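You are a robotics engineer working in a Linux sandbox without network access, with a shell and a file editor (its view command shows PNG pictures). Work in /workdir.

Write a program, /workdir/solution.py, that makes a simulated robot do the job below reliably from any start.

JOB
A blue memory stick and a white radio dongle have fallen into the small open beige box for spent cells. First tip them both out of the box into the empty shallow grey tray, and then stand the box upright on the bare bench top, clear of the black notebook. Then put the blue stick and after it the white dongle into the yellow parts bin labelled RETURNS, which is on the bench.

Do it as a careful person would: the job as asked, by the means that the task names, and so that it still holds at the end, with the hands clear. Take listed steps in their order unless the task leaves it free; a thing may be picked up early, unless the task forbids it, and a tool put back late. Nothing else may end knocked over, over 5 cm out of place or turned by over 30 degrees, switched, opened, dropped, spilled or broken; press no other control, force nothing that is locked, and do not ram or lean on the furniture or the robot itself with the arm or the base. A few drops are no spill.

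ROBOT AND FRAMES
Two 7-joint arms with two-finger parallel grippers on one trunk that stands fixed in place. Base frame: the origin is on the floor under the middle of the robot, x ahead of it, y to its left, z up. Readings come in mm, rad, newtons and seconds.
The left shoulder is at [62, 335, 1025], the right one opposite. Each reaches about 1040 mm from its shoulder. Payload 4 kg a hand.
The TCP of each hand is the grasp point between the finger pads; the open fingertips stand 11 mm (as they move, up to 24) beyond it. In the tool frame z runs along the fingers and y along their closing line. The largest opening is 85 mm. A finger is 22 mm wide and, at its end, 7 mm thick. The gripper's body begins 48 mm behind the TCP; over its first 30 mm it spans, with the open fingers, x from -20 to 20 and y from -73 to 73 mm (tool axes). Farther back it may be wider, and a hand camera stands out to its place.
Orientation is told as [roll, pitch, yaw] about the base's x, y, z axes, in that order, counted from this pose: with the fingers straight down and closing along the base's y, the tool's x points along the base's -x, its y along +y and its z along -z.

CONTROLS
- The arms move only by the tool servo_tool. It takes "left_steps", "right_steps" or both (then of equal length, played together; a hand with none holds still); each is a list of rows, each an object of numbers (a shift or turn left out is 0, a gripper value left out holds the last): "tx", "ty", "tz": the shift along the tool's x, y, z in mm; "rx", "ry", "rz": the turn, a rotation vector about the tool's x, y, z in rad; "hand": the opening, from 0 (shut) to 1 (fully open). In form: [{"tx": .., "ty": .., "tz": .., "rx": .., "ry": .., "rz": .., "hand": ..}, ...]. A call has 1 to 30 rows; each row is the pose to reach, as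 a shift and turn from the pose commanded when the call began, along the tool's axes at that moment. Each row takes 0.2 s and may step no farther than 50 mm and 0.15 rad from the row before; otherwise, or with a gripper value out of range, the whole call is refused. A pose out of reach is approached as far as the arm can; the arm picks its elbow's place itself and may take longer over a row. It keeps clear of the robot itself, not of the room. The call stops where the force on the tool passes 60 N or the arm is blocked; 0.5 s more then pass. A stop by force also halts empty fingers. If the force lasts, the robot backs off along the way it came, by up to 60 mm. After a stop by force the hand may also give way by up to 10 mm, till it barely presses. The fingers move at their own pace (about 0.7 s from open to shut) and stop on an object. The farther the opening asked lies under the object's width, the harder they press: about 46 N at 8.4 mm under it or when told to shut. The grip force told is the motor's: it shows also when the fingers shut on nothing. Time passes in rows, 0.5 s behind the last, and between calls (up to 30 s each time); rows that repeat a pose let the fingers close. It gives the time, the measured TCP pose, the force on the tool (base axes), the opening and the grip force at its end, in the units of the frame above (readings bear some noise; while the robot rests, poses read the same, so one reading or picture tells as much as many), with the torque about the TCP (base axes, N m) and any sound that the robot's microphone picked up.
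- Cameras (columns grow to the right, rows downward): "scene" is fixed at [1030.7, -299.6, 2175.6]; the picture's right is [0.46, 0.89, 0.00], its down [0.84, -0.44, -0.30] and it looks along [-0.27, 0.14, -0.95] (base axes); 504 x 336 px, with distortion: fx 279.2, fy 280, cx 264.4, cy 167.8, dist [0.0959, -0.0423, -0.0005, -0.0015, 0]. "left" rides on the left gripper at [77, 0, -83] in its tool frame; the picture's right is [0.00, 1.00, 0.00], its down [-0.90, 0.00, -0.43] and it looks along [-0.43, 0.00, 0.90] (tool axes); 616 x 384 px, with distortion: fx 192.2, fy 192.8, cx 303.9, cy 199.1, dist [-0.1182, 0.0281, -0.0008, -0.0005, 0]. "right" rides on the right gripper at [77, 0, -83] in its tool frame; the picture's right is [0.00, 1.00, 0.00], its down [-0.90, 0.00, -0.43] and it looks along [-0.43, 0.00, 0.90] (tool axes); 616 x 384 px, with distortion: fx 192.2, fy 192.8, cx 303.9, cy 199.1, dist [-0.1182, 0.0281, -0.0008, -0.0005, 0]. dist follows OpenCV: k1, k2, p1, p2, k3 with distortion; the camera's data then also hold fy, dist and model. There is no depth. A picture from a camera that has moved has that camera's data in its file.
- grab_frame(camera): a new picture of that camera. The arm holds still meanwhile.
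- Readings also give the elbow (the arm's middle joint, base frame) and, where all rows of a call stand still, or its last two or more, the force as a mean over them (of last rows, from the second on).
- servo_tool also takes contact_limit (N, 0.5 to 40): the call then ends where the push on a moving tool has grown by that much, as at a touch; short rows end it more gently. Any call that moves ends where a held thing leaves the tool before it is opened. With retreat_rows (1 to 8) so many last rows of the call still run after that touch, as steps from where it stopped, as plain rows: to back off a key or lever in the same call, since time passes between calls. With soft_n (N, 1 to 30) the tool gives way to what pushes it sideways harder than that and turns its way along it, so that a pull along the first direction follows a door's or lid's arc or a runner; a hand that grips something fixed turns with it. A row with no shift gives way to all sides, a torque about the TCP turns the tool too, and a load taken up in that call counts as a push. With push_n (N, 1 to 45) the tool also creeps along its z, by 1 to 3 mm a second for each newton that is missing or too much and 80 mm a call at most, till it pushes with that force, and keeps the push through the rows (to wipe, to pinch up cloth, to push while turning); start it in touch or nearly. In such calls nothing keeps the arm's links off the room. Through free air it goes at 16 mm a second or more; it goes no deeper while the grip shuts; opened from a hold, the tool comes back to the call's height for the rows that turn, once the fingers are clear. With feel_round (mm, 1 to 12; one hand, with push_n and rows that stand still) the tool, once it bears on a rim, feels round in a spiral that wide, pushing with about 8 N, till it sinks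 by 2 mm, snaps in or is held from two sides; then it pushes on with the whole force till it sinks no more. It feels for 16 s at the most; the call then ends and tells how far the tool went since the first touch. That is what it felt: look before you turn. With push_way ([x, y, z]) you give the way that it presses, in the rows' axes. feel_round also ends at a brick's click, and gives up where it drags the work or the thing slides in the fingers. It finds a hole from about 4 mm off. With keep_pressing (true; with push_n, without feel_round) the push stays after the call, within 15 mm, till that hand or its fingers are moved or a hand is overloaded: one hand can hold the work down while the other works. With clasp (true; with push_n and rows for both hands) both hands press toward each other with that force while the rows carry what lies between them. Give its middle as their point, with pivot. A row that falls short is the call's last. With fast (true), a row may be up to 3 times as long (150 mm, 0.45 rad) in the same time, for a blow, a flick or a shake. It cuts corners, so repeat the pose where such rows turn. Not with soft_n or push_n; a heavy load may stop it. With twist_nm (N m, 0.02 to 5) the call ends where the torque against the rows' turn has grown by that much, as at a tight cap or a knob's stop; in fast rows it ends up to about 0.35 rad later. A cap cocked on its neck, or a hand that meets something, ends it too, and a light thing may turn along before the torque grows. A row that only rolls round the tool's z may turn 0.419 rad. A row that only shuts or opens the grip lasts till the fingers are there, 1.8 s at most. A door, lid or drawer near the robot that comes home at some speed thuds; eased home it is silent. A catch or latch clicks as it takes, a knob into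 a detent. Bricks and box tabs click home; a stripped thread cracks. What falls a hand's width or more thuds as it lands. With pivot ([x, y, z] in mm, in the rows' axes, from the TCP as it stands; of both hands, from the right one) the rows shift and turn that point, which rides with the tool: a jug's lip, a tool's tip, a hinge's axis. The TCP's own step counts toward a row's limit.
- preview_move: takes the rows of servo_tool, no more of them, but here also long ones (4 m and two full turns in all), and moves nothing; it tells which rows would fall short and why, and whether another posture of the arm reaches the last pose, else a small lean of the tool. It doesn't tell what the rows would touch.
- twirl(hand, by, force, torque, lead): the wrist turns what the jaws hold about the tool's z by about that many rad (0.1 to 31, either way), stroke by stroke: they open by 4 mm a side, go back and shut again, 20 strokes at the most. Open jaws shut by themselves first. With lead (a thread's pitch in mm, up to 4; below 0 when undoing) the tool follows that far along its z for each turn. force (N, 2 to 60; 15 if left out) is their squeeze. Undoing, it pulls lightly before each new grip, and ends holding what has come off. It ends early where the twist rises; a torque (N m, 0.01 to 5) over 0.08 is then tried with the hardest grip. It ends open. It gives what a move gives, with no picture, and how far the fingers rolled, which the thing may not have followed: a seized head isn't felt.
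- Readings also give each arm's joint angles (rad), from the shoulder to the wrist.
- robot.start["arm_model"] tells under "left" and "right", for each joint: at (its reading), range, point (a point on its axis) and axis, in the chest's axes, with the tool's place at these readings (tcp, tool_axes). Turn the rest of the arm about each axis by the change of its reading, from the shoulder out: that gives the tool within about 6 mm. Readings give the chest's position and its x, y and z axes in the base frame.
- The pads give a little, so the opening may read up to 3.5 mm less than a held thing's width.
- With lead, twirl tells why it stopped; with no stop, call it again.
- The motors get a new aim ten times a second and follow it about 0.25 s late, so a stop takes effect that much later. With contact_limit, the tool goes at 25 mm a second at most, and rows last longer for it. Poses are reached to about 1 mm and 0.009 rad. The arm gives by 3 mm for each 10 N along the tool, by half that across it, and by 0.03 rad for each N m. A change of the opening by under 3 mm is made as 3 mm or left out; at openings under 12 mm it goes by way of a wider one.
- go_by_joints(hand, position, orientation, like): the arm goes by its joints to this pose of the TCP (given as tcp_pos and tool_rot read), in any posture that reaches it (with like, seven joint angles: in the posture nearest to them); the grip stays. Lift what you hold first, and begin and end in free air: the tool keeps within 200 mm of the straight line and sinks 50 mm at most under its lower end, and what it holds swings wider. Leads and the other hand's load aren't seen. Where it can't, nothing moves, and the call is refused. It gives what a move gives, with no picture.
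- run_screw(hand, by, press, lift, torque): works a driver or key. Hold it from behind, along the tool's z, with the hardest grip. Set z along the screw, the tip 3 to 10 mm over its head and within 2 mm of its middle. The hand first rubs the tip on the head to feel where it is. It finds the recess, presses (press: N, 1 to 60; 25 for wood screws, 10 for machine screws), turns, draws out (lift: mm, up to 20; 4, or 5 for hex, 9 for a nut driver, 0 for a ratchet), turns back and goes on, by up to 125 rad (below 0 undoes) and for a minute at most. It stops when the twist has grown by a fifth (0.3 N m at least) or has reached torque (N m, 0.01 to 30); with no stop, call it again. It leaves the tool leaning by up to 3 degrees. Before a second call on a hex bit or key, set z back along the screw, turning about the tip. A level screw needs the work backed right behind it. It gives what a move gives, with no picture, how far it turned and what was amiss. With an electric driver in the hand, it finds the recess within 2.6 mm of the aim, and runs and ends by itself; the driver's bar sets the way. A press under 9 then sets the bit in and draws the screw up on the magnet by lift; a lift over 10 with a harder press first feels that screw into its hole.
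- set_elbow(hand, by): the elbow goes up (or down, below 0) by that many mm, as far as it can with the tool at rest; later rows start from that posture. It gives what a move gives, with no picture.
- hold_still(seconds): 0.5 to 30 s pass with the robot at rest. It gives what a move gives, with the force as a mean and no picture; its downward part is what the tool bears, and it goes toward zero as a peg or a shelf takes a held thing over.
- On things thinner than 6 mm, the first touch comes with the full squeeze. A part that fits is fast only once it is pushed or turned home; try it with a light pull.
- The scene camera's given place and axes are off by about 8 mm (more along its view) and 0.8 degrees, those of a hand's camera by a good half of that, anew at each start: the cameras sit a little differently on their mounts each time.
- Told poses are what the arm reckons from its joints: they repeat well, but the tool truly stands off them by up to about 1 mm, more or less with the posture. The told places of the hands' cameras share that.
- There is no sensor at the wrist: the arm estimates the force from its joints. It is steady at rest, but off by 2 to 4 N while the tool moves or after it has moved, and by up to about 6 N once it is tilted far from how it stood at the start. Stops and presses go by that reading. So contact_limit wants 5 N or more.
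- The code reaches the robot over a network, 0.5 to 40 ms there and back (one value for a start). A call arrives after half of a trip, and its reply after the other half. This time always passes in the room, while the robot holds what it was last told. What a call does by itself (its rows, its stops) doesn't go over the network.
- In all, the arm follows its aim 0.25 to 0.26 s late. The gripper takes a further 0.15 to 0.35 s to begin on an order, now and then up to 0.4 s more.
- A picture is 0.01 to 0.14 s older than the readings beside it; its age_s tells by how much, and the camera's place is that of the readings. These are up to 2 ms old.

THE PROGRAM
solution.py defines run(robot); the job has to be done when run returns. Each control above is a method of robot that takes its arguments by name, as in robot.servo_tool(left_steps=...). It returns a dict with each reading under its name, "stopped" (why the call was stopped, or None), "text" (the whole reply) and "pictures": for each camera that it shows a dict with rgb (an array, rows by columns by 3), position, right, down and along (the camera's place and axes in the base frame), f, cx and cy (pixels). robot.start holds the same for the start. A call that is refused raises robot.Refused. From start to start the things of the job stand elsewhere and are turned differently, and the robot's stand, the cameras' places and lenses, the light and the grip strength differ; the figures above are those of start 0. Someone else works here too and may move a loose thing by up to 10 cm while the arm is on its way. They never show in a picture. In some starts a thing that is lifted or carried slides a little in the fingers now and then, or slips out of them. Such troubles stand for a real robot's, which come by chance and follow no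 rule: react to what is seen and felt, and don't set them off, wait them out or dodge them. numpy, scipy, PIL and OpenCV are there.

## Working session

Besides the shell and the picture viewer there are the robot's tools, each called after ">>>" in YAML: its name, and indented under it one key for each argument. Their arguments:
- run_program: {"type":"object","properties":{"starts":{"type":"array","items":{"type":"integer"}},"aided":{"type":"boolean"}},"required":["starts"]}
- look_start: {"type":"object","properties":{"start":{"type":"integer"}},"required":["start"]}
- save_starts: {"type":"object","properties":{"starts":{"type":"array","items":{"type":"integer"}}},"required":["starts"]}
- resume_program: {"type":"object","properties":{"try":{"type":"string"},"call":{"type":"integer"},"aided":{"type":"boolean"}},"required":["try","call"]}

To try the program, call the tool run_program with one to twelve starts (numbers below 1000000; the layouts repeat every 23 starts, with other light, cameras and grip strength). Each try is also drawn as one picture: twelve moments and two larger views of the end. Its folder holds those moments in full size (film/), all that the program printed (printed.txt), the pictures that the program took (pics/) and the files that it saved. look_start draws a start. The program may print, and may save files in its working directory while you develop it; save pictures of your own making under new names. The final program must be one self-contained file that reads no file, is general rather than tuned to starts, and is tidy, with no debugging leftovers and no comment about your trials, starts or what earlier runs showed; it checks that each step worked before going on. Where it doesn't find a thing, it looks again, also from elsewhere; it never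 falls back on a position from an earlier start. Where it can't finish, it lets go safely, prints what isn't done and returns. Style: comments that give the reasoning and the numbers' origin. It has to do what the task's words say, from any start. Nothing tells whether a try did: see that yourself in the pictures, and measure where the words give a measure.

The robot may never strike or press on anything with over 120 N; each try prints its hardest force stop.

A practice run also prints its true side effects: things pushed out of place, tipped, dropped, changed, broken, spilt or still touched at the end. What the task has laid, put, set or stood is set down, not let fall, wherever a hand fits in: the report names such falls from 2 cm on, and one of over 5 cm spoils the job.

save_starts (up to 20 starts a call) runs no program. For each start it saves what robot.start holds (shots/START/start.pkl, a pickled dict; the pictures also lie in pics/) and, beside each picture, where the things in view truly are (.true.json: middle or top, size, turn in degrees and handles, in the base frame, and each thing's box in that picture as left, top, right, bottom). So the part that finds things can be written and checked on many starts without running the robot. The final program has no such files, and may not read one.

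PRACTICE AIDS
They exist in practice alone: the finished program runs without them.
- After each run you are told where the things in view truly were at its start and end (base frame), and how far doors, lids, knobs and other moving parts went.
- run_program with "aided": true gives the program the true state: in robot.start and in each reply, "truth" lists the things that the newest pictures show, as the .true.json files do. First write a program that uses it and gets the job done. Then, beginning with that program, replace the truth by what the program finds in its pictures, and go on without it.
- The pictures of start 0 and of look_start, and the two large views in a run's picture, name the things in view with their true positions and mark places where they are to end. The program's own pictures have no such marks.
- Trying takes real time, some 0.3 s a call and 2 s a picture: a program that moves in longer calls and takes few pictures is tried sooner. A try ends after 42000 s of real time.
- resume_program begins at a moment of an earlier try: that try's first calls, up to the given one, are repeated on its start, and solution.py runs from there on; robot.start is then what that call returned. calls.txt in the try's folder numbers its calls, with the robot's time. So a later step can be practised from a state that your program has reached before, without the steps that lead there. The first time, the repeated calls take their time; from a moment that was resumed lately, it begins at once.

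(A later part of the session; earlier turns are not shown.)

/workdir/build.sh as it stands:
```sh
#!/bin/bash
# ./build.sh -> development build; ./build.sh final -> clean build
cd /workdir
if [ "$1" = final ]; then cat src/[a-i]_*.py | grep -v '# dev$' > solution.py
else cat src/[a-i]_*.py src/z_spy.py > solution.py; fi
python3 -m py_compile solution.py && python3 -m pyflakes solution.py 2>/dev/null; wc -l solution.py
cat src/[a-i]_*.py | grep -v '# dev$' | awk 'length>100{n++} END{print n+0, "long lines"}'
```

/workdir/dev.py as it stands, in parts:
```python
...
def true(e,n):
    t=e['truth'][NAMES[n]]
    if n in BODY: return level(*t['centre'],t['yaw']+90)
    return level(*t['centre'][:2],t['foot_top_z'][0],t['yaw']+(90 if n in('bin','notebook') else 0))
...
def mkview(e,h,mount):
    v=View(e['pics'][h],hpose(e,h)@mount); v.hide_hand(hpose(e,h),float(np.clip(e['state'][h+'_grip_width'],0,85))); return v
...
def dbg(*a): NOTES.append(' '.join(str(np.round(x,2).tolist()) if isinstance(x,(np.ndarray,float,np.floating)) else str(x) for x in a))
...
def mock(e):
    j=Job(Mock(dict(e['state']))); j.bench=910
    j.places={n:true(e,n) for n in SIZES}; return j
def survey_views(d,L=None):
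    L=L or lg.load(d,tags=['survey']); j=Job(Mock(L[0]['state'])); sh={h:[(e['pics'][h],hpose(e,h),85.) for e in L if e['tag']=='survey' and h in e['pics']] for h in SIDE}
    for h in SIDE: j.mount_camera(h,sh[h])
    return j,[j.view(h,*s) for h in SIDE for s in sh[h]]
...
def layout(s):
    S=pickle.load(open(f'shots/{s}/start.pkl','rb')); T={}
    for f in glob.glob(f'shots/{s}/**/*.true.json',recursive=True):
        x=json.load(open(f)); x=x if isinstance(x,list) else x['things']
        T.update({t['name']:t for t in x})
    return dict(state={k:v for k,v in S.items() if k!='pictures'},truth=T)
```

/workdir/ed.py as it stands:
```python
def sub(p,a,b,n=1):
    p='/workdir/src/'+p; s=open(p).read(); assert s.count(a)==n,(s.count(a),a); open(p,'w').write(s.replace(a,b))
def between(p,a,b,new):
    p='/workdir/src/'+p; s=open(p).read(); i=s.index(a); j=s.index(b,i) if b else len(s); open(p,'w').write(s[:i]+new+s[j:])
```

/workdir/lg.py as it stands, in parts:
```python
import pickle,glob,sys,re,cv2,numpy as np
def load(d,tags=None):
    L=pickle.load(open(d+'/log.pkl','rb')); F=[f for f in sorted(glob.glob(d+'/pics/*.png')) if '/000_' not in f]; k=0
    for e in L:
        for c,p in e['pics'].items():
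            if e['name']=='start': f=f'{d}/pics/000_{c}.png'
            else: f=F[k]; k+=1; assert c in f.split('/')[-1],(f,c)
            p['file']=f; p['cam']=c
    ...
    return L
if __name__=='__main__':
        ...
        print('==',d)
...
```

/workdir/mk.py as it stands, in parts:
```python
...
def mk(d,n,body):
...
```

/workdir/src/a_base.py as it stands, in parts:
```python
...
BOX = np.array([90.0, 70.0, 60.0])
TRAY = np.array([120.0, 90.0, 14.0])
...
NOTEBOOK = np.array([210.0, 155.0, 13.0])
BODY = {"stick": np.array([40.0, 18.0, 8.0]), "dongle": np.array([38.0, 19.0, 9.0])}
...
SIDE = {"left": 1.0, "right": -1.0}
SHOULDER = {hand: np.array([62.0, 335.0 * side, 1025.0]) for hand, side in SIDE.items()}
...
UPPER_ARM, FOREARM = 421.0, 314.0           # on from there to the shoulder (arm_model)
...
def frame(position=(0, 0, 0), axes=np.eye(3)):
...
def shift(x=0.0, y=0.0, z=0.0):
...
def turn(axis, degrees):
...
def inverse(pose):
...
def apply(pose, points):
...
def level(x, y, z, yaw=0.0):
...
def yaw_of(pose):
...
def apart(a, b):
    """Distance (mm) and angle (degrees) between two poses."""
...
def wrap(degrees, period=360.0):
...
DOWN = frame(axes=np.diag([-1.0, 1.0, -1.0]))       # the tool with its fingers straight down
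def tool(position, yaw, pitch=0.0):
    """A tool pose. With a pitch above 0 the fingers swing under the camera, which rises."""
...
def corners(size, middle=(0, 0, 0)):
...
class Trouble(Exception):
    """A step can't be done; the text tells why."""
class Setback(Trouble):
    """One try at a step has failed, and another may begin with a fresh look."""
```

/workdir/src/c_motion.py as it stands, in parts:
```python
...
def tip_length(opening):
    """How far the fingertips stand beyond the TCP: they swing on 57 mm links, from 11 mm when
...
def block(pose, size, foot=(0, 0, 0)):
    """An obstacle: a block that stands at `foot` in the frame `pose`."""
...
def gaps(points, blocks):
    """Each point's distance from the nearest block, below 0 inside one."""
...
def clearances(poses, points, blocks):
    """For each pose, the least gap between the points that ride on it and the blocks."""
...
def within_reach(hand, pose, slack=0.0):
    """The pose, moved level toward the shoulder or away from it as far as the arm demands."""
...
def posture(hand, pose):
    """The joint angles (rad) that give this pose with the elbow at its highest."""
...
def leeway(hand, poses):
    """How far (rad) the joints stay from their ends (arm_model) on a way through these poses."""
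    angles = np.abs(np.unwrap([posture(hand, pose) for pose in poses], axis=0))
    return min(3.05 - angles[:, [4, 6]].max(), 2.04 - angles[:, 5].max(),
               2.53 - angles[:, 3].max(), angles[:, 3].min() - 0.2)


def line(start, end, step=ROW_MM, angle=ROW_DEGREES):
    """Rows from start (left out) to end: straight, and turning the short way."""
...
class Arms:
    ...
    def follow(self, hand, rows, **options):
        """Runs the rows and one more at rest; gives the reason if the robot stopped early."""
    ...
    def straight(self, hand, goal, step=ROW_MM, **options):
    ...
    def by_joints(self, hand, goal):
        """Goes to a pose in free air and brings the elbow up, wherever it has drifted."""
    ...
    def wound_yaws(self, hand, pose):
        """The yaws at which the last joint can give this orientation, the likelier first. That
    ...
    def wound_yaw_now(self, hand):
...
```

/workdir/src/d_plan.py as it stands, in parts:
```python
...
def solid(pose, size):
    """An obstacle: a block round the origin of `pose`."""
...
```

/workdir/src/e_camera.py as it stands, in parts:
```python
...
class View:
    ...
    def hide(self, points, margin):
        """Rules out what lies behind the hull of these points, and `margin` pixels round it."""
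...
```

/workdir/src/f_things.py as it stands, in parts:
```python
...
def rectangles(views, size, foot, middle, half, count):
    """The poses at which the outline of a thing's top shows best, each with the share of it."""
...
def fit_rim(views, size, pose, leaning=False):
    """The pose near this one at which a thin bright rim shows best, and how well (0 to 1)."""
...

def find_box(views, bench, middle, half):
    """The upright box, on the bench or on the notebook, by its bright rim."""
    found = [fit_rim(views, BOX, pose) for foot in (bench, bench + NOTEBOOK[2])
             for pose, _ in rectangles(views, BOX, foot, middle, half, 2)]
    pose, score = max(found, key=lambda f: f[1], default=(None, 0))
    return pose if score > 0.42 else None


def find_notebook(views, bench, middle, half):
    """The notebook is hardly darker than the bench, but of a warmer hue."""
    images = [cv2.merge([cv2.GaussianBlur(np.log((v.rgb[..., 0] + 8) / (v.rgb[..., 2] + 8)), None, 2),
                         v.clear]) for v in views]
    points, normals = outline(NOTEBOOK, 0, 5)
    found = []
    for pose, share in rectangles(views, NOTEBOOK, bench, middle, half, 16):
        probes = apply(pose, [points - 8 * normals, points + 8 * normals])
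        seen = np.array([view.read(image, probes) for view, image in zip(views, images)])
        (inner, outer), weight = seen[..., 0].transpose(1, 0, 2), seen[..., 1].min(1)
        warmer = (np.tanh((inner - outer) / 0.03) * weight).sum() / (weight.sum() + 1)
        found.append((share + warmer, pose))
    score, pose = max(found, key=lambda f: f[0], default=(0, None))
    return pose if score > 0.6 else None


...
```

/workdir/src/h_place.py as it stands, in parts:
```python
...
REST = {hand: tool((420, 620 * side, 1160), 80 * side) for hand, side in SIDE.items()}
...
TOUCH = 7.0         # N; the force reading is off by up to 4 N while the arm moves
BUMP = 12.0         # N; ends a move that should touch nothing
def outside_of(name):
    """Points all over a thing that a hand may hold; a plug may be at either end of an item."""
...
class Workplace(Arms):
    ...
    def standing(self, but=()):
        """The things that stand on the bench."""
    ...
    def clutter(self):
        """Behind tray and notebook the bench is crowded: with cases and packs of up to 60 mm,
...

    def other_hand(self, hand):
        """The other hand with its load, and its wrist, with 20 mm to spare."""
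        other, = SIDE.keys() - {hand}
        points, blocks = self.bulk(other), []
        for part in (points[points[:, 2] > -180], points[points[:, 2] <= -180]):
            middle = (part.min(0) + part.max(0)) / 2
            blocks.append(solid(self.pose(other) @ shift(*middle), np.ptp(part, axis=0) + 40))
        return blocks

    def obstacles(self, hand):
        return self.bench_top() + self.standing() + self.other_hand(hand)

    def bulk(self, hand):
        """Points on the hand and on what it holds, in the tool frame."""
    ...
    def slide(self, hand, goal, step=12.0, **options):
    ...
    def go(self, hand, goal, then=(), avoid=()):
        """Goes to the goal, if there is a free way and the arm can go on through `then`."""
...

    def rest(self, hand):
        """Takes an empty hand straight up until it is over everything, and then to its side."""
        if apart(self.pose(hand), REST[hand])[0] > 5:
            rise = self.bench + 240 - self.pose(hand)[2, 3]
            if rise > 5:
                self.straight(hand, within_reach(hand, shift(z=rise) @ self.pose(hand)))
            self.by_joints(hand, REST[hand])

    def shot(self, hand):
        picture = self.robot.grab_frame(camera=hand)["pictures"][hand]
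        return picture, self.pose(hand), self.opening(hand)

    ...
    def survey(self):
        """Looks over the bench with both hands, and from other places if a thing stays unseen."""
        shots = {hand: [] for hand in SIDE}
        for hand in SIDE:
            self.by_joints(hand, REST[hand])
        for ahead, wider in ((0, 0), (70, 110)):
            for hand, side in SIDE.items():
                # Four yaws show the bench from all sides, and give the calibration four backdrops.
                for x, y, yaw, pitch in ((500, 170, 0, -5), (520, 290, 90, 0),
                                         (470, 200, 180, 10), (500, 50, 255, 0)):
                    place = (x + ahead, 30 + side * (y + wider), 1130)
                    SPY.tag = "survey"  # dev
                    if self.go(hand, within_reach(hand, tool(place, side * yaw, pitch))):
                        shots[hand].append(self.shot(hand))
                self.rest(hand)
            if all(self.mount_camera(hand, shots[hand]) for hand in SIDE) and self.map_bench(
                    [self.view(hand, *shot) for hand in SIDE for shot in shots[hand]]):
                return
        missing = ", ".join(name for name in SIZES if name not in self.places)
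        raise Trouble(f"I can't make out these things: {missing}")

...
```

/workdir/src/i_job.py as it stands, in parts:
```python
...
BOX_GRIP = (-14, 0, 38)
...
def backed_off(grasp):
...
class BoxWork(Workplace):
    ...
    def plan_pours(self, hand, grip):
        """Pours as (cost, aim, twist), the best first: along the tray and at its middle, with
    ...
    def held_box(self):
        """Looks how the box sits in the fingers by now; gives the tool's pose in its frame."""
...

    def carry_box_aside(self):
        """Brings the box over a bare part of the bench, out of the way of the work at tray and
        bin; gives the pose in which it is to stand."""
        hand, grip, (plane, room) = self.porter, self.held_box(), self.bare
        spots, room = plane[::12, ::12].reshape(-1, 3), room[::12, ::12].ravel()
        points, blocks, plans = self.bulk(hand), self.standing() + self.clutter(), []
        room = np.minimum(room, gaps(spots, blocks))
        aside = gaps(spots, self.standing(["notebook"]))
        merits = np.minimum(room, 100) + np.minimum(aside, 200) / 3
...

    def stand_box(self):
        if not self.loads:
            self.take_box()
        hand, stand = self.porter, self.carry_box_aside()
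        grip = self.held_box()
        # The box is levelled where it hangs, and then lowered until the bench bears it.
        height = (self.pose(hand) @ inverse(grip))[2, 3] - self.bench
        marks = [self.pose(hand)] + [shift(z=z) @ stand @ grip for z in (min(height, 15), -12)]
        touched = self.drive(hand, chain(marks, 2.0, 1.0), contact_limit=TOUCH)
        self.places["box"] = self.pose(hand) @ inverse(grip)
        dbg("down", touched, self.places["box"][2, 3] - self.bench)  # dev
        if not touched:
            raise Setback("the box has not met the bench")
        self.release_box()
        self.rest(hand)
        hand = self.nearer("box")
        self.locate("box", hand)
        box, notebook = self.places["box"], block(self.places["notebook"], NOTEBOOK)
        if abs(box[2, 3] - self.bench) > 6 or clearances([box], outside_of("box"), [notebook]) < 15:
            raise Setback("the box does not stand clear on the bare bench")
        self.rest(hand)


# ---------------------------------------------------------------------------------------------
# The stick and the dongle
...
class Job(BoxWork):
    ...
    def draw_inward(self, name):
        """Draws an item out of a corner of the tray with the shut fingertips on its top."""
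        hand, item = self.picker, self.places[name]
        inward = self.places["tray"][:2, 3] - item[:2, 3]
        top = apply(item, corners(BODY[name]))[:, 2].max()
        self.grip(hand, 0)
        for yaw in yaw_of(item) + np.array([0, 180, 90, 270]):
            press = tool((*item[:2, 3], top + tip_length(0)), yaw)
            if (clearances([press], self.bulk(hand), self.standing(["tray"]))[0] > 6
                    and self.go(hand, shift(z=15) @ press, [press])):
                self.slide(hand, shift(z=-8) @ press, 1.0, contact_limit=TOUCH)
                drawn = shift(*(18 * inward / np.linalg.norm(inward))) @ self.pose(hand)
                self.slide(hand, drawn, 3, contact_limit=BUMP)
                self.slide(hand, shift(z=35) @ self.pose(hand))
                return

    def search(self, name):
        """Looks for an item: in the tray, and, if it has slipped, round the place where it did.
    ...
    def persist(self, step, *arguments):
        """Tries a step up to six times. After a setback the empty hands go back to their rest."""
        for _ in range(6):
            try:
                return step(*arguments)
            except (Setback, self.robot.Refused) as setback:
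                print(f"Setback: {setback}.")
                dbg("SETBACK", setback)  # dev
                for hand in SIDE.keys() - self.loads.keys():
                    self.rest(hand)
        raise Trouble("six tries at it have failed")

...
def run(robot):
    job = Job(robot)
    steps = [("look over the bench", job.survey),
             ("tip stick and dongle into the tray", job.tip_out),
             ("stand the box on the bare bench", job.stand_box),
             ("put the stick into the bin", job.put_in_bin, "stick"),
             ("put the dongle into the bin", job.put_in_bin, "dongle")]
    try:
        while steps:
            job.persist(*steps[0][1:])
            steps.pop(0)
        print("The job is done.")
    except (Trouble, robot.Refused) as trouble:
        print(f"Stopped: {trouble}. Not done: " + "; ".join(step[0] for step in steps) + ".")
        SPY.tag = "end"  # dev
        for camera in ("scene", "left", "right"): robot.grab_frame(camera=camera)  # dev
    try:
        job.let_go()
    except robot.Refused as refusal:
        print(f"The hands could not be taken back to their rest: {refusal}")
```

```bash
cd /workdir && cat > /tmp/sg.py <<'E'
from dev import *
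old=leeway
def new(hand,poses):
    return min(old(hand,poses),min(posture(hand,p)[5] for p in poses)-0.2)
import dev
for s in range(23):
    e=layout(s)
    try: j=mock(e)
    except KeyError as k: print(s,'missing',k); continue
    out=[]
    for f in (old,new):
        dev.leeway=f
        r=[]
        for h in SIDE:
            P=j.plan_pours(h,tool(BOX_GRIP,0,-48))
            r.append((round(P[0][0]),round(wrap(yaw_of(P[0][1])-yaw_of(j.places['tray']),180)),P[0][2]) if P else None)
        g=[]
        for h in SIDE:
            for pitch in (-50,-48,-46,-44,-42,-35):
                gr=j.places['box']@tool(BOX_GRIP,0,pitch); b=backed_off(gr); hi=within_reach(h,shift(z=910+240-b[2,3])@b)
                if f(h,[hi,b,gr])>0.02: g.append(pitch); break
            else: g.append(None)
        out.append((r,g))
    print(s,*out if out[0]!=out[1] else ('same',out[0]))
E
python3 - < /tmp/sg.py
```

```text
0 same ([(15, -2, 24), (16, -22, -38)], [-50, -50])
1 same ([(2, 3, -38), (9, 13, 38)], [-50, -50])
2 same ([(32, -10, 38), (46, 10, 24)], [-50, -50])
3 same ([(76, -30, -24), (0, 0, 38)], [-50, -50])
4 same ([(17, 28, 38), (20, 28, -38)], [-50, -50])
5 same ([(40, -46, 24), (50, -76, -38)], [-50, -50])
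6 same ([(28, 15, 24), (48, 5, -38)], [-50, -50])
7 same ([(40, 25, -24), (47, 65, -38)], [-46, -50])
8 same ([(4, 9, -38), (14, 19, 38)], [-50, -50])
9 same ([(19, 38, 38), (21, -42, 38)], [-50, -50])
10 same ([(2, 3, 38), (11, 3, -38)], [-50, -50])
11 same ([(20, -29, 38), (35, -39, -38)], [-50, -50])
12 same ([(2, 3, 38), (12, -7, -38)], [-50, -50])
13 same ([(14, 0, 24), (16, -30, 38)], [-50, -50])
14 same ([(2, -5, -38), (12, 25, 38)], [-50, -50])
15 same ([(9, -2, 38), (26, -12, 38)], [-50, -50])
16 same ([(47, 83, 38), (39, -37, 38)], [-50, -50])
17 same ([(2, -5, -38), (13, 25, 38)], [-50, -50])
18 same ([(7, -14, 38), (20, 6, 24)], [-46, -50])
19 same ([(3, 6, 38), (20, -4, -24)], [-50, -50])
20 same ([(2, 2, 38), (29, -58, 38)], [-50, -50])
21 same ([(20, 25, 38), (38, 5, -24)], [-50, -50])
22 same ([(18, -37, -38), (2, 3, 38)], [-50, -50])
```

```bash
cd /workdir && cat > /tmp/nb.py <<'E'
from dev import *
for d in sorted(glob.glob('runs/016_*')):
    L=lg.load(d,tags=['survey','box']); j,_=survey_views(d,L)
    es=[e for e in L if e['tag']=='box' and e['pics'] and e['name']=='grab_frame'][-2:]
    h=list(es[0]['pics'])[0]
    V=[mkview(e,h,j.mounts[h]) for e in es]; t=true(es[-1],'notebook'); b=true(es[-1],'box')
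    for v in V: v.hide(apply(b,outside_of('box')),2)
    t0=time.time(); p=find_notebook(V,910,t[:2,3],np.array([120,120]))
    print(d[-2:],None if p is None else (p[:2,3]-t[:2,3],wrap(yaw_of(p)-yaw_of(t),180)),round(time.time()-t0,1))
E
python3 - < /tmp/nb.py
```

```text
26 (array([ 12., -30.]), np.float64(-89.52380952380952)) 0.3
47 (array([ 32., -32.]), np.float64(-88.33333333333331)) 0.3
48 (array([ 26., -22.]), np.float64(88.09523809523807)) 0.2
49 (array([0., 6.]), np.float64(0.0)) 0.6
50 (array([4., 6.]), np.float64(0.0)) 0.2
51 (array([-2.,  6.]), np.float64(0.0)) 0.7
52 (array([ 0., -6.]), np.float64(0.0)) 0.2
53 (array([ 28., -26.]), np.float64(-89.52380952380952)) 0.4
54 (array([0., 0.]), np.float64(0.0)) 0.2
55 None 0.3
```

```bash
cd /workdir && python3 - <<'E'
from ed import *
sub('c_motion.py','''    """How far (rad) the joints stay from their ends (arm_model) on a way through these poses."""
''','''    """How far (rad) the joints stay from their ends (arm_model) on a way through these poses.
    A straight elbow or wrist counts as an end, too: there the arm may fold the other way."""
''')
sub('c_motion.py','angles[:, 3].min() - 0.2)','angles[:, [3, 5]].min() - 0.2)')
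between('h_place.py','    def other_hand(self','    def obstacles(','''    def other_arm(self, hand):
        """The other hand with its load, its wrist and its upper arm, with 20 mm to spare."""
        other, = SIDE.keys() - {hand}
        points, blocks = self.bulk(other), []
        for part in (points[points[:, 2] > -180], points[points[:, 2] <= -180]):
            middle = (part.min(0) + part.max(0)) / 2
            blocks.append(solid(self.pose(other) @ shift(*middle), np.ptp(part, axis=0) + 40))
        bone = self.readings[other + "_elbow"] - SHOULDER[other]
        axes = Rotation.align_vectors([bone], [[0, 0, 1]])[0].as_matrix()
        return blocks + [block(frame(SHOULDER[other], axes), (150, 150, UPPER_ARM))]

''')
sub('h_place.py','self.other_hand(hand)','self.other_arm(hand)')
between('h_place.py','    def rest(self','    def shot(','''    def rise(self, hand):
        """Takes a hand up to where a move by the joints, which may sink by 50 mm, passes over the
        bin. If the other arm bars the way straight up, it slants toward the hand's own side."""
        for aside in (0, 50, 100, None):
            missing = self.bench + 240 - self.pose(hand)[2, 3]
            if missing < 25:
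                return
            if aside is None:
                raise Trouble(f"the {hand} hand can't rise")
            way = shift(0, SIDE[hand] * aside, missing)
            self.straight(hand, within_reach(hand, way @ self.pose(hand)))

    def rest(self, hand):
        if apart(self.pose(hand), REST[hand])[0] > 5:
            self.rise(hand)
            self.by_joints(hand, REST[hand])

    def unwind(self, hand):
        """Brings an arm whose elbow or wrist has strayed back to its usual posture."""
        strayed = self.readings[hand + "_joint angles"] - posture(hand, self.pose(hand))
        if np.abs(strayed[[2, 5]]).max() > 1:
            self.rise(hand)
            self.by_joints(hand, self.pose(hand))

''')
between('i_job.py','    def carry_box_aside(self','    def stand_box(','''    def plan_stands(self, grip):
        """Poses for the box on the bare bench, the best first: with room all round, out of the
        way of the work at tray and bin, easy for the arm, and near."""
        hand, (plane, room) = self.porter, self.bare
        spots, room = plane[::12, ::12].reshape(-1, 3), room[::12, ::12].ravel()
        points, blocks, plans = self.bulk(hand), self.standing() + self.clutter(), []
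        room = np.minimum(room, gaps(spots, blocks))
        aside = gaps(spots, self.standing(["notebook"]))
        merits = np.minimum(room, 100) + np.minimum(aside, 200) / 3
        blocks, now = blocks + self.other_arm(hand), self.wound_yaw_now(hand)
        # The box's corners lie 57 mm from its middle.
        for k, yaw in itertools.product(np.flatnonzero(room > 60), range(-90, 91, 15)):
            stand = level(*spots[k, :2], self.bench, yaw)
            poses = [stand @ grip, backed_off(stand @ grip)]
            ease = leeway(hand, poses)
            hand_room = clearances(poses, points, blocks).min() if ease > 0.08 else 0
            if hand_room > 10:
                turning = abs(self.wound_yaws(hand, poses[0])[0] - now)
                plans.append((merits[k] + min(hand_room, 40) / 2 + 60 * min(ease, 0.3)
                              - 0.05 * turning - 0.03 * apart(stand, self.pose(hand))[0], stand))
        return [stand for _, stand in sorted(plans, key=lambda plan: -plan[0])]

    def lower_box(self, grip, goal):
        """Where there is room, the box travels upright and low, as one carries any open box."""
        hand, box = self.porter, self.pose(self.porter) @ inverse(grip)
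        points, blocks = self.bulk(hand), self.obstacles(hand) + self.clutter()
        ends = self.wound_yaw_now(hand), self.wound_yaws(hand, goal)[0]
        for yaw in np.arange(ends[1] - 45, ends[1] + 46, 15)[[3, 2, 4, 1, 5, 0, 6]]:
            upright = level(*box[:2, 3], self.bench + 40, yaw) @ grip
            if (box[2, 3] > self.bench + 60 and clearances([upright], points, blocks)[0] > 12
                    and leeway(hand, [upright, goal]) > 0.2
                    and self.go(hand, upright, avoid=self.clutter())):
                dbg("upright", yaw, *ends)  # dev
                return

    def carry_box_aside(self):
        """Brings the box over a bare part of the bench; gives the pose in which it is to stand."""
        hand, grip = self.porter, self.held_box()
        stands = self.plan_stands(grip)
        if stands:
            self.lower_box(grip, stands[0] @ grip)
        for stand in stands[:8]:
            if self.go(hand, shift(z=35) @ stand @ grip, [stand @ grip], self.clutter()):
                dbg("spot", stand[:3, 3], yaw_of(stand), len(stands))  # dev
                return stand
        raise Setback(f"the {hand} hand finds no bare place for the box")

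''')
sub('i_job.py','''        ends = self.wound_yaw_now(hand), self.wound_yaws(hand, goal)[0]
        for yaw in np.arange(ends[1] - 45, ends[1] + 46, 15)[[3, 2, 4, 1, 5, 0, 6]]:
            upright = level(*box[:2, 3], self.bench + 40, yaw) @ grip
''','''        for turned in sorted(range(-60, 61, 15), key=abs):
            upright = level(*box[:2, 3], self.bench + 40, yaw_of(stand) + turned) @ grip
''')
sub('i_job.py','def lower_box(self, grip, goal):','def lower_box(self, grip, stand):')
sub('i_job.py','''                    and leeway(hand, [upright, goal]) > 0.2
''','''                    and leeway(hand, [upright]) > 0.2 and leeway(hand, [upright, stand @ grip]) > 0
''')
sub('i_job.py','dbg("upright", yaw, *ends)','dbg("upright", turned, yaw_of(stand))')
sub('i_job.py','self.lower_box(grip, stands[0] @ grip)','self.lower_box(grip, stands[0])')
between('i_job.py','        box, notebook = self.places["box"], block','        self.rest(hand)\n\n\n','''        box, notebook = self.places["box"], block(self.places["notebook"], NOTEBOOK)
        foot = apply(box, corners(BOX * [1, 1, 0]))[:, 2] - self.bench
        if np.abs(foot).max() > 6 or clearances([box], outside_of("box"), [notebook]) < 15:
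            plane, room = self.bare
            room[np.linalg.norm(plane - stand[:3, 3], axis=-1) < 70] = 0    # not there again
            raise Setback("the box does not stand clear on the bare bench")
''')
between('f_things.py','def find_box(','def find_notebook','''def find_box(views, bench, middle, half):
    """The box by its bright rim: on the bench, on the notebook, or leaning on some edge."""
    found = [fit_rim(views, BOX, pose) for foot in (bench, bench + NOTEBOOK[2])
             for pose, _ in rectangles(views, BOX, foot, middle, half, 2)]
    if not found:
        return None
    pose, score = max(found, key=lambda f: f[1])
    # The freedom to lean gains about 0.01 on a level rim, and 0.1 or more on a leaning one.
    leaning, better = fit_rim(views, BOX, pose, leaning=True)
    if better > score + 0.04 and leaning[2, 2] < np.cos(np.radians(4)):
        pose, score = leaning, better
    return pose if score > 0.42 else None


''')
sub('i_job.py','''                for hand in SIDE.keys() - self.loads.keys():
                    self.rest(hand)
''','''                for hand in SIDE:
                    if hand in self.loads:
                        self.unwind(hand)
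                    else:
                        self.rest(hand)
''')
sub('i_job.py','''    except robot.Refused as refusal:
        print(f"The hands could not be taken back to their rest: {refusal}")''','''    except (Trouble, robot.Refused) as trouble:
        print(f"The hands could not be taken back to their rest: {trouble}.")''')
sub('i_job.py','''                self.slide(hand, drawn, 3, contact_limit=BUMP)
''','''                self.follow(hand, line(self.pose(hand), drawn, 1.5), push_n=6)
''')
E
./build.sh; python3 - <<'E'
from mk import *
mk('runs/016_start49',176,'''
job.places["bin"]=level(427,-208,910,129)
job.draw_inward("dongle")
job.search("dongle")
dbg(apply(inverse(job.places["tray"]),job.places["dongle"][:3,3]))
''')
E
```

```text
1721 solution.py
7 long lines
```

>>> resume_program:
  try: "016_start49"
  call: 176
  aided: true

```text
start 49: the program ran to its end; ended at 322 s after 16 calls; force stops 0; side effects: none; picture: runs/017_start49/film.png
truly, at the start (base frame, mm): spent cell box middle [480.0, 200.0, 953.0], turned 0.0 degrees; flashed board tray middle [398.0, 31.0, 917.0], turned 20.0 degrees; bench top top [630.0, -90.0, 910.0], turned -90.0 degrees; parts bin middle [428.0, -172.0, 972.0], turned 60.0 degrees; radio dongle middle [476.0, 200.0, 939.0], turned -90.0 degrees; notebook middle [490.0, 210.0, 916.0], turned -90.0 degrees; case lid middle [645.0, -150.0, 945.0], turned -90.0 degrees; field case middle [645.0, -150.0, 927.0], turned -90.0 degrees; pen middle [630.0, 30.0, 915.0], turned -78.0 degrees
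truly, at the end (base frame, mm): spent cell box middle [448.0, 396.0, 940.0], turned 16.0 degrees; flashed board tray middle [413.0, 27.0, 917.0], turned 20.0 degrees; bench top top [630.0, -90.0, 910.0], turned -90.0 degrees; memory stick middle [447.0, -193.0, 918.0], turned -115.0 degrees; parts bin middle [427.0, -208.0, 973.0], turned 39.0 degrees; radio dongle middle [372.0, 43.0, 918.0], turned 113.0 degrees; notebook middle [490.0, 210.0, 916.0], turned -90.0 degrees; microfibre cloth middle [563.0, 658.0, 921.0], its own corners [[453.0, 751.0, 922.0], [468.0, 554.0, 921.0], [666.0, 568.0, 921.0], [651.0, 765.0, 921.0]], 100% lying open; pen middle [630.0, 30.0, 915.0], turned -78.0 degrees; battery lead middle [685.0, 6.0, 934.0]; mug middle [750.0, 590.0, 967.0], turned 110.0 degrees; case lid middle [645.0, -150.0, 945.0], turned -90.0 degrees; field case middle [645.0, -150.0, 927.0], turned -90.0 degrees; radio board middle [682.0, 442.0, 918.0], turned -88.0 degrees; battery pack middle [740.0, 5.0, 939.0], turned -92.0 degrees; radio board middle [682.0, 368.0, 918.0], turned -93.0 degrees
truly, parts that move: flash button slides from 0 (shut) to 2 (open) mm: -0 at the start, -0 to -0 on the way, -0 at the end; start button slides from 0 (shut) to 2 (open) mm: -0 at the start, -0 to -0 on the way, -0 at the end; sweep button slides from 0 (shut) to 2 (open) mm: -0 at the start, -0 to -0 on the way, -0 at the end; top bench drawer slides from 0 (shut) to 380 (open) mm: 0 at the start, 0 to 0 on the way, 0 at the end; analyser switch turns from -12 (shut) to 12 (open) degrees: -12 at the start, -12 to -12 on the way, -12 at the end
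```

```bash
cd /workdir && python3 - <<'E'
from ed import *
between('i_job.py','    def draw_inward(self','    def search(','''    def draw_inward(self, name):
        """Draws an item out of a corner of the tray. One fingertip presses on its top. The other
        stands lower, outside the opposite wall, lest the tray be dragged along. Then they close."""
        hand, tray, item = self.picker, self.places["tray"], self.places[name]
        across = apply(inverse(tray), item[:3, 3])[1]
        top = apply(item, corners(BODY[name]))[:, 2].max()
        opening = abs(across) + TRAY[1] / 2 + 2
        slant = np.degrees(np.arcsin((top - self.bench - 6) / opening))
        press = (level(*item[:2, 3], top, yaw_of(tray) + 180 * (across < 0))
                 @ turn("x", slant) @ shift(0, -opening / 2 - 1, tip_length(opening)) @ DOWN)
        self.grip(hand, opening)
        for press in (press, press @ turn("z", 180)):
            if (clearances([press], self.bulk(hand), self.standing(["tray"]))[0] > 2
                    and self.go(hand, shift(z=20) @ press, [press])):
                self.slide(hand, shift(z=-4) @ press, 1.5, contact_limit=TOUCH)
                dbg("press", self.pose(hand)[2, 3] - press[2, 3], self.readings[hand + "_force"])  # dev
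                # As they close, the fingertips also grow longer, which gives them their hold.
                self.grip(hand, opening - 16)
                dbg("drawn", opening, self.opening(hand), self.readings[hand + "_force"])  # dev
                self.slide(hand, shift(z=35) @ self.pose(hand), 5)
                return

''')
E
python3 - <<'E'
from mk import *
mk('runs/016_start49',176,'''
job.places["bin"]=level(427,-208,910,129)
job.draw_inward("dongle")
job.search("dongle")
dbg(apply(inverse(job.places["tray"]),job.places["dongle"][:3,3]))
''')
E
```

```text
(no output)
```

>>> resume_program:
  try: "016_start49"
  call: 176
  aided: true

```text
start 49: the program crashed; ended at 314 s after 6 calls; force stops 0; side effects: none; picture: runs/018_start49/film.png
truly, at the start (base frame, mm): spent cell box middle [480.0, 200.0, 953.0], turned 0.0 degrees; flashed board tray middle [398.0, 31.0, 917.0], turned 20.0 degrees; bench top top [630.0, -90.0, 910.0], turned -90.0 degrees; parts bin middle [428.0, -172.0, 972.0], turned 60.0 degrees; radio dongle middle [476.0, 200.0, 939.0], turned -90.0 degrees; notebook middle [490.0, 210.0, 916.0], turned -90.0 degrees; case lid middle [645.0, -150.0, 945.0], turned -90.0 degrees; field case middle [645.0, -150.0, 927.0], turned -90.0 degrees; pen middle [630.0, 30.0, 915.0], turned -78.0 degrees
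truly, at the end (base frame, mm): spent cell box middle [448.0, 396.0, 940.0], turned 16.0 degrees; flashed board tray middle [397.0, 39.0, 917.0], turned 20.0 degrees; bench top top [630.0, -90.0, 910.0], turned -90.0 degrees; memory stick middle [447.0, -193.0, 918.0], turned -115.0 degrees; parts bin middle [427.0, -208.0, 973.0], turned 39.0 degrees; radio dongle middle [359.0, 44.0, 918.0], turned 114.0 degrees; notebook middle [490.0, 210.0, 916.0], turned -90.0 degrees; pen middle [630.0, 30.0, 915.0], turned -78.0 degrees; microfibre cloth middle [563.0, 658.0, 921.0], its own corners [[453.0, 751.0, 922.0], [468.0, 554.0, 921.0], [666.0, 568.0, 921.0], [651.0, 765.0, 921.0]], 100% lying open; case lid middle [645.0, -150.0, 945.0], turned -90.0 degrees; field case middle [645.0, -150.0, 927.0], turned -90.0 degrees; battery pack middle [740.0, 5.0, 939.0], turned -92.0 degrees; mug middle [750.0, 590.0, 967.0], turned 110.0 degrees; sensor node middle [750.0, -75.0, 930.0], turned -84.0 degrees; radio board middle [682.0, 442.0, 918.0], turned -88.0 degrees; antenna middle [769.0, -73.0, 1042.0], turned -84.0 degrees
Traceback (most recent call last):
  File "solution.py", line 1720, in run
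    try: _run(SPY)
         ~~~~^^^^^
  File "solution.py", line 1713, in _run
    job.draw_inward("dongle")
    ~~~~~~~~~~~~~~~^^^^^^^^^^
  File "solution.py", line 1586, in draw_inward
    self.slide(hand, shift(z=35) @ self.pose(hand), 5)
    ~~~~~~~~~~^^^^^^^^^^^^^^^^^^^^^^^^^^^^^^^^^^^^^^^^
  File "solution.py", line 1038, in slide
    return self.drive(hand, line(self.pose(hand), goal, step), **options)
           ~~~~~~~~~~^^^^^^^^^^^^^^^^^^^^^^^^^^^^^^^^^^^^^^^^^^^^^^^^^^^^
  File "solution.py", line 1034, in drive
    raise Setback(f"the {hand} arm fell short of its aim")
<run_path>.Setback: the right arm fell short of its aim
```

```bash
cd /workdir && python3 lg.py runs/018_start49 | cut -c1-200
```

```text
== runs/018_start49
4 servo_tool stopped in row 18 (right hand): the force on the tool changed by as much as was asked; the commanded pose now lies on the row's line, as far along as the tool got
[4] press -0.66 [0.7, 1.0, 1.4]
[5] drawn 76.4 61.1 [-0.5, 0.6, 8.4]
cpu 0
```

```bash
cd /workdir && python3 - <<'E'
from ed import *
sub('i_job.py','self.slide(hand, shift(z=35) @ self.pose(hand), 5)','self.straight(hand, shift(z=35) @ self.pose(hand), 5)')
E
./build.sh
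```

```text
1727 solution.py
7 long lines
```

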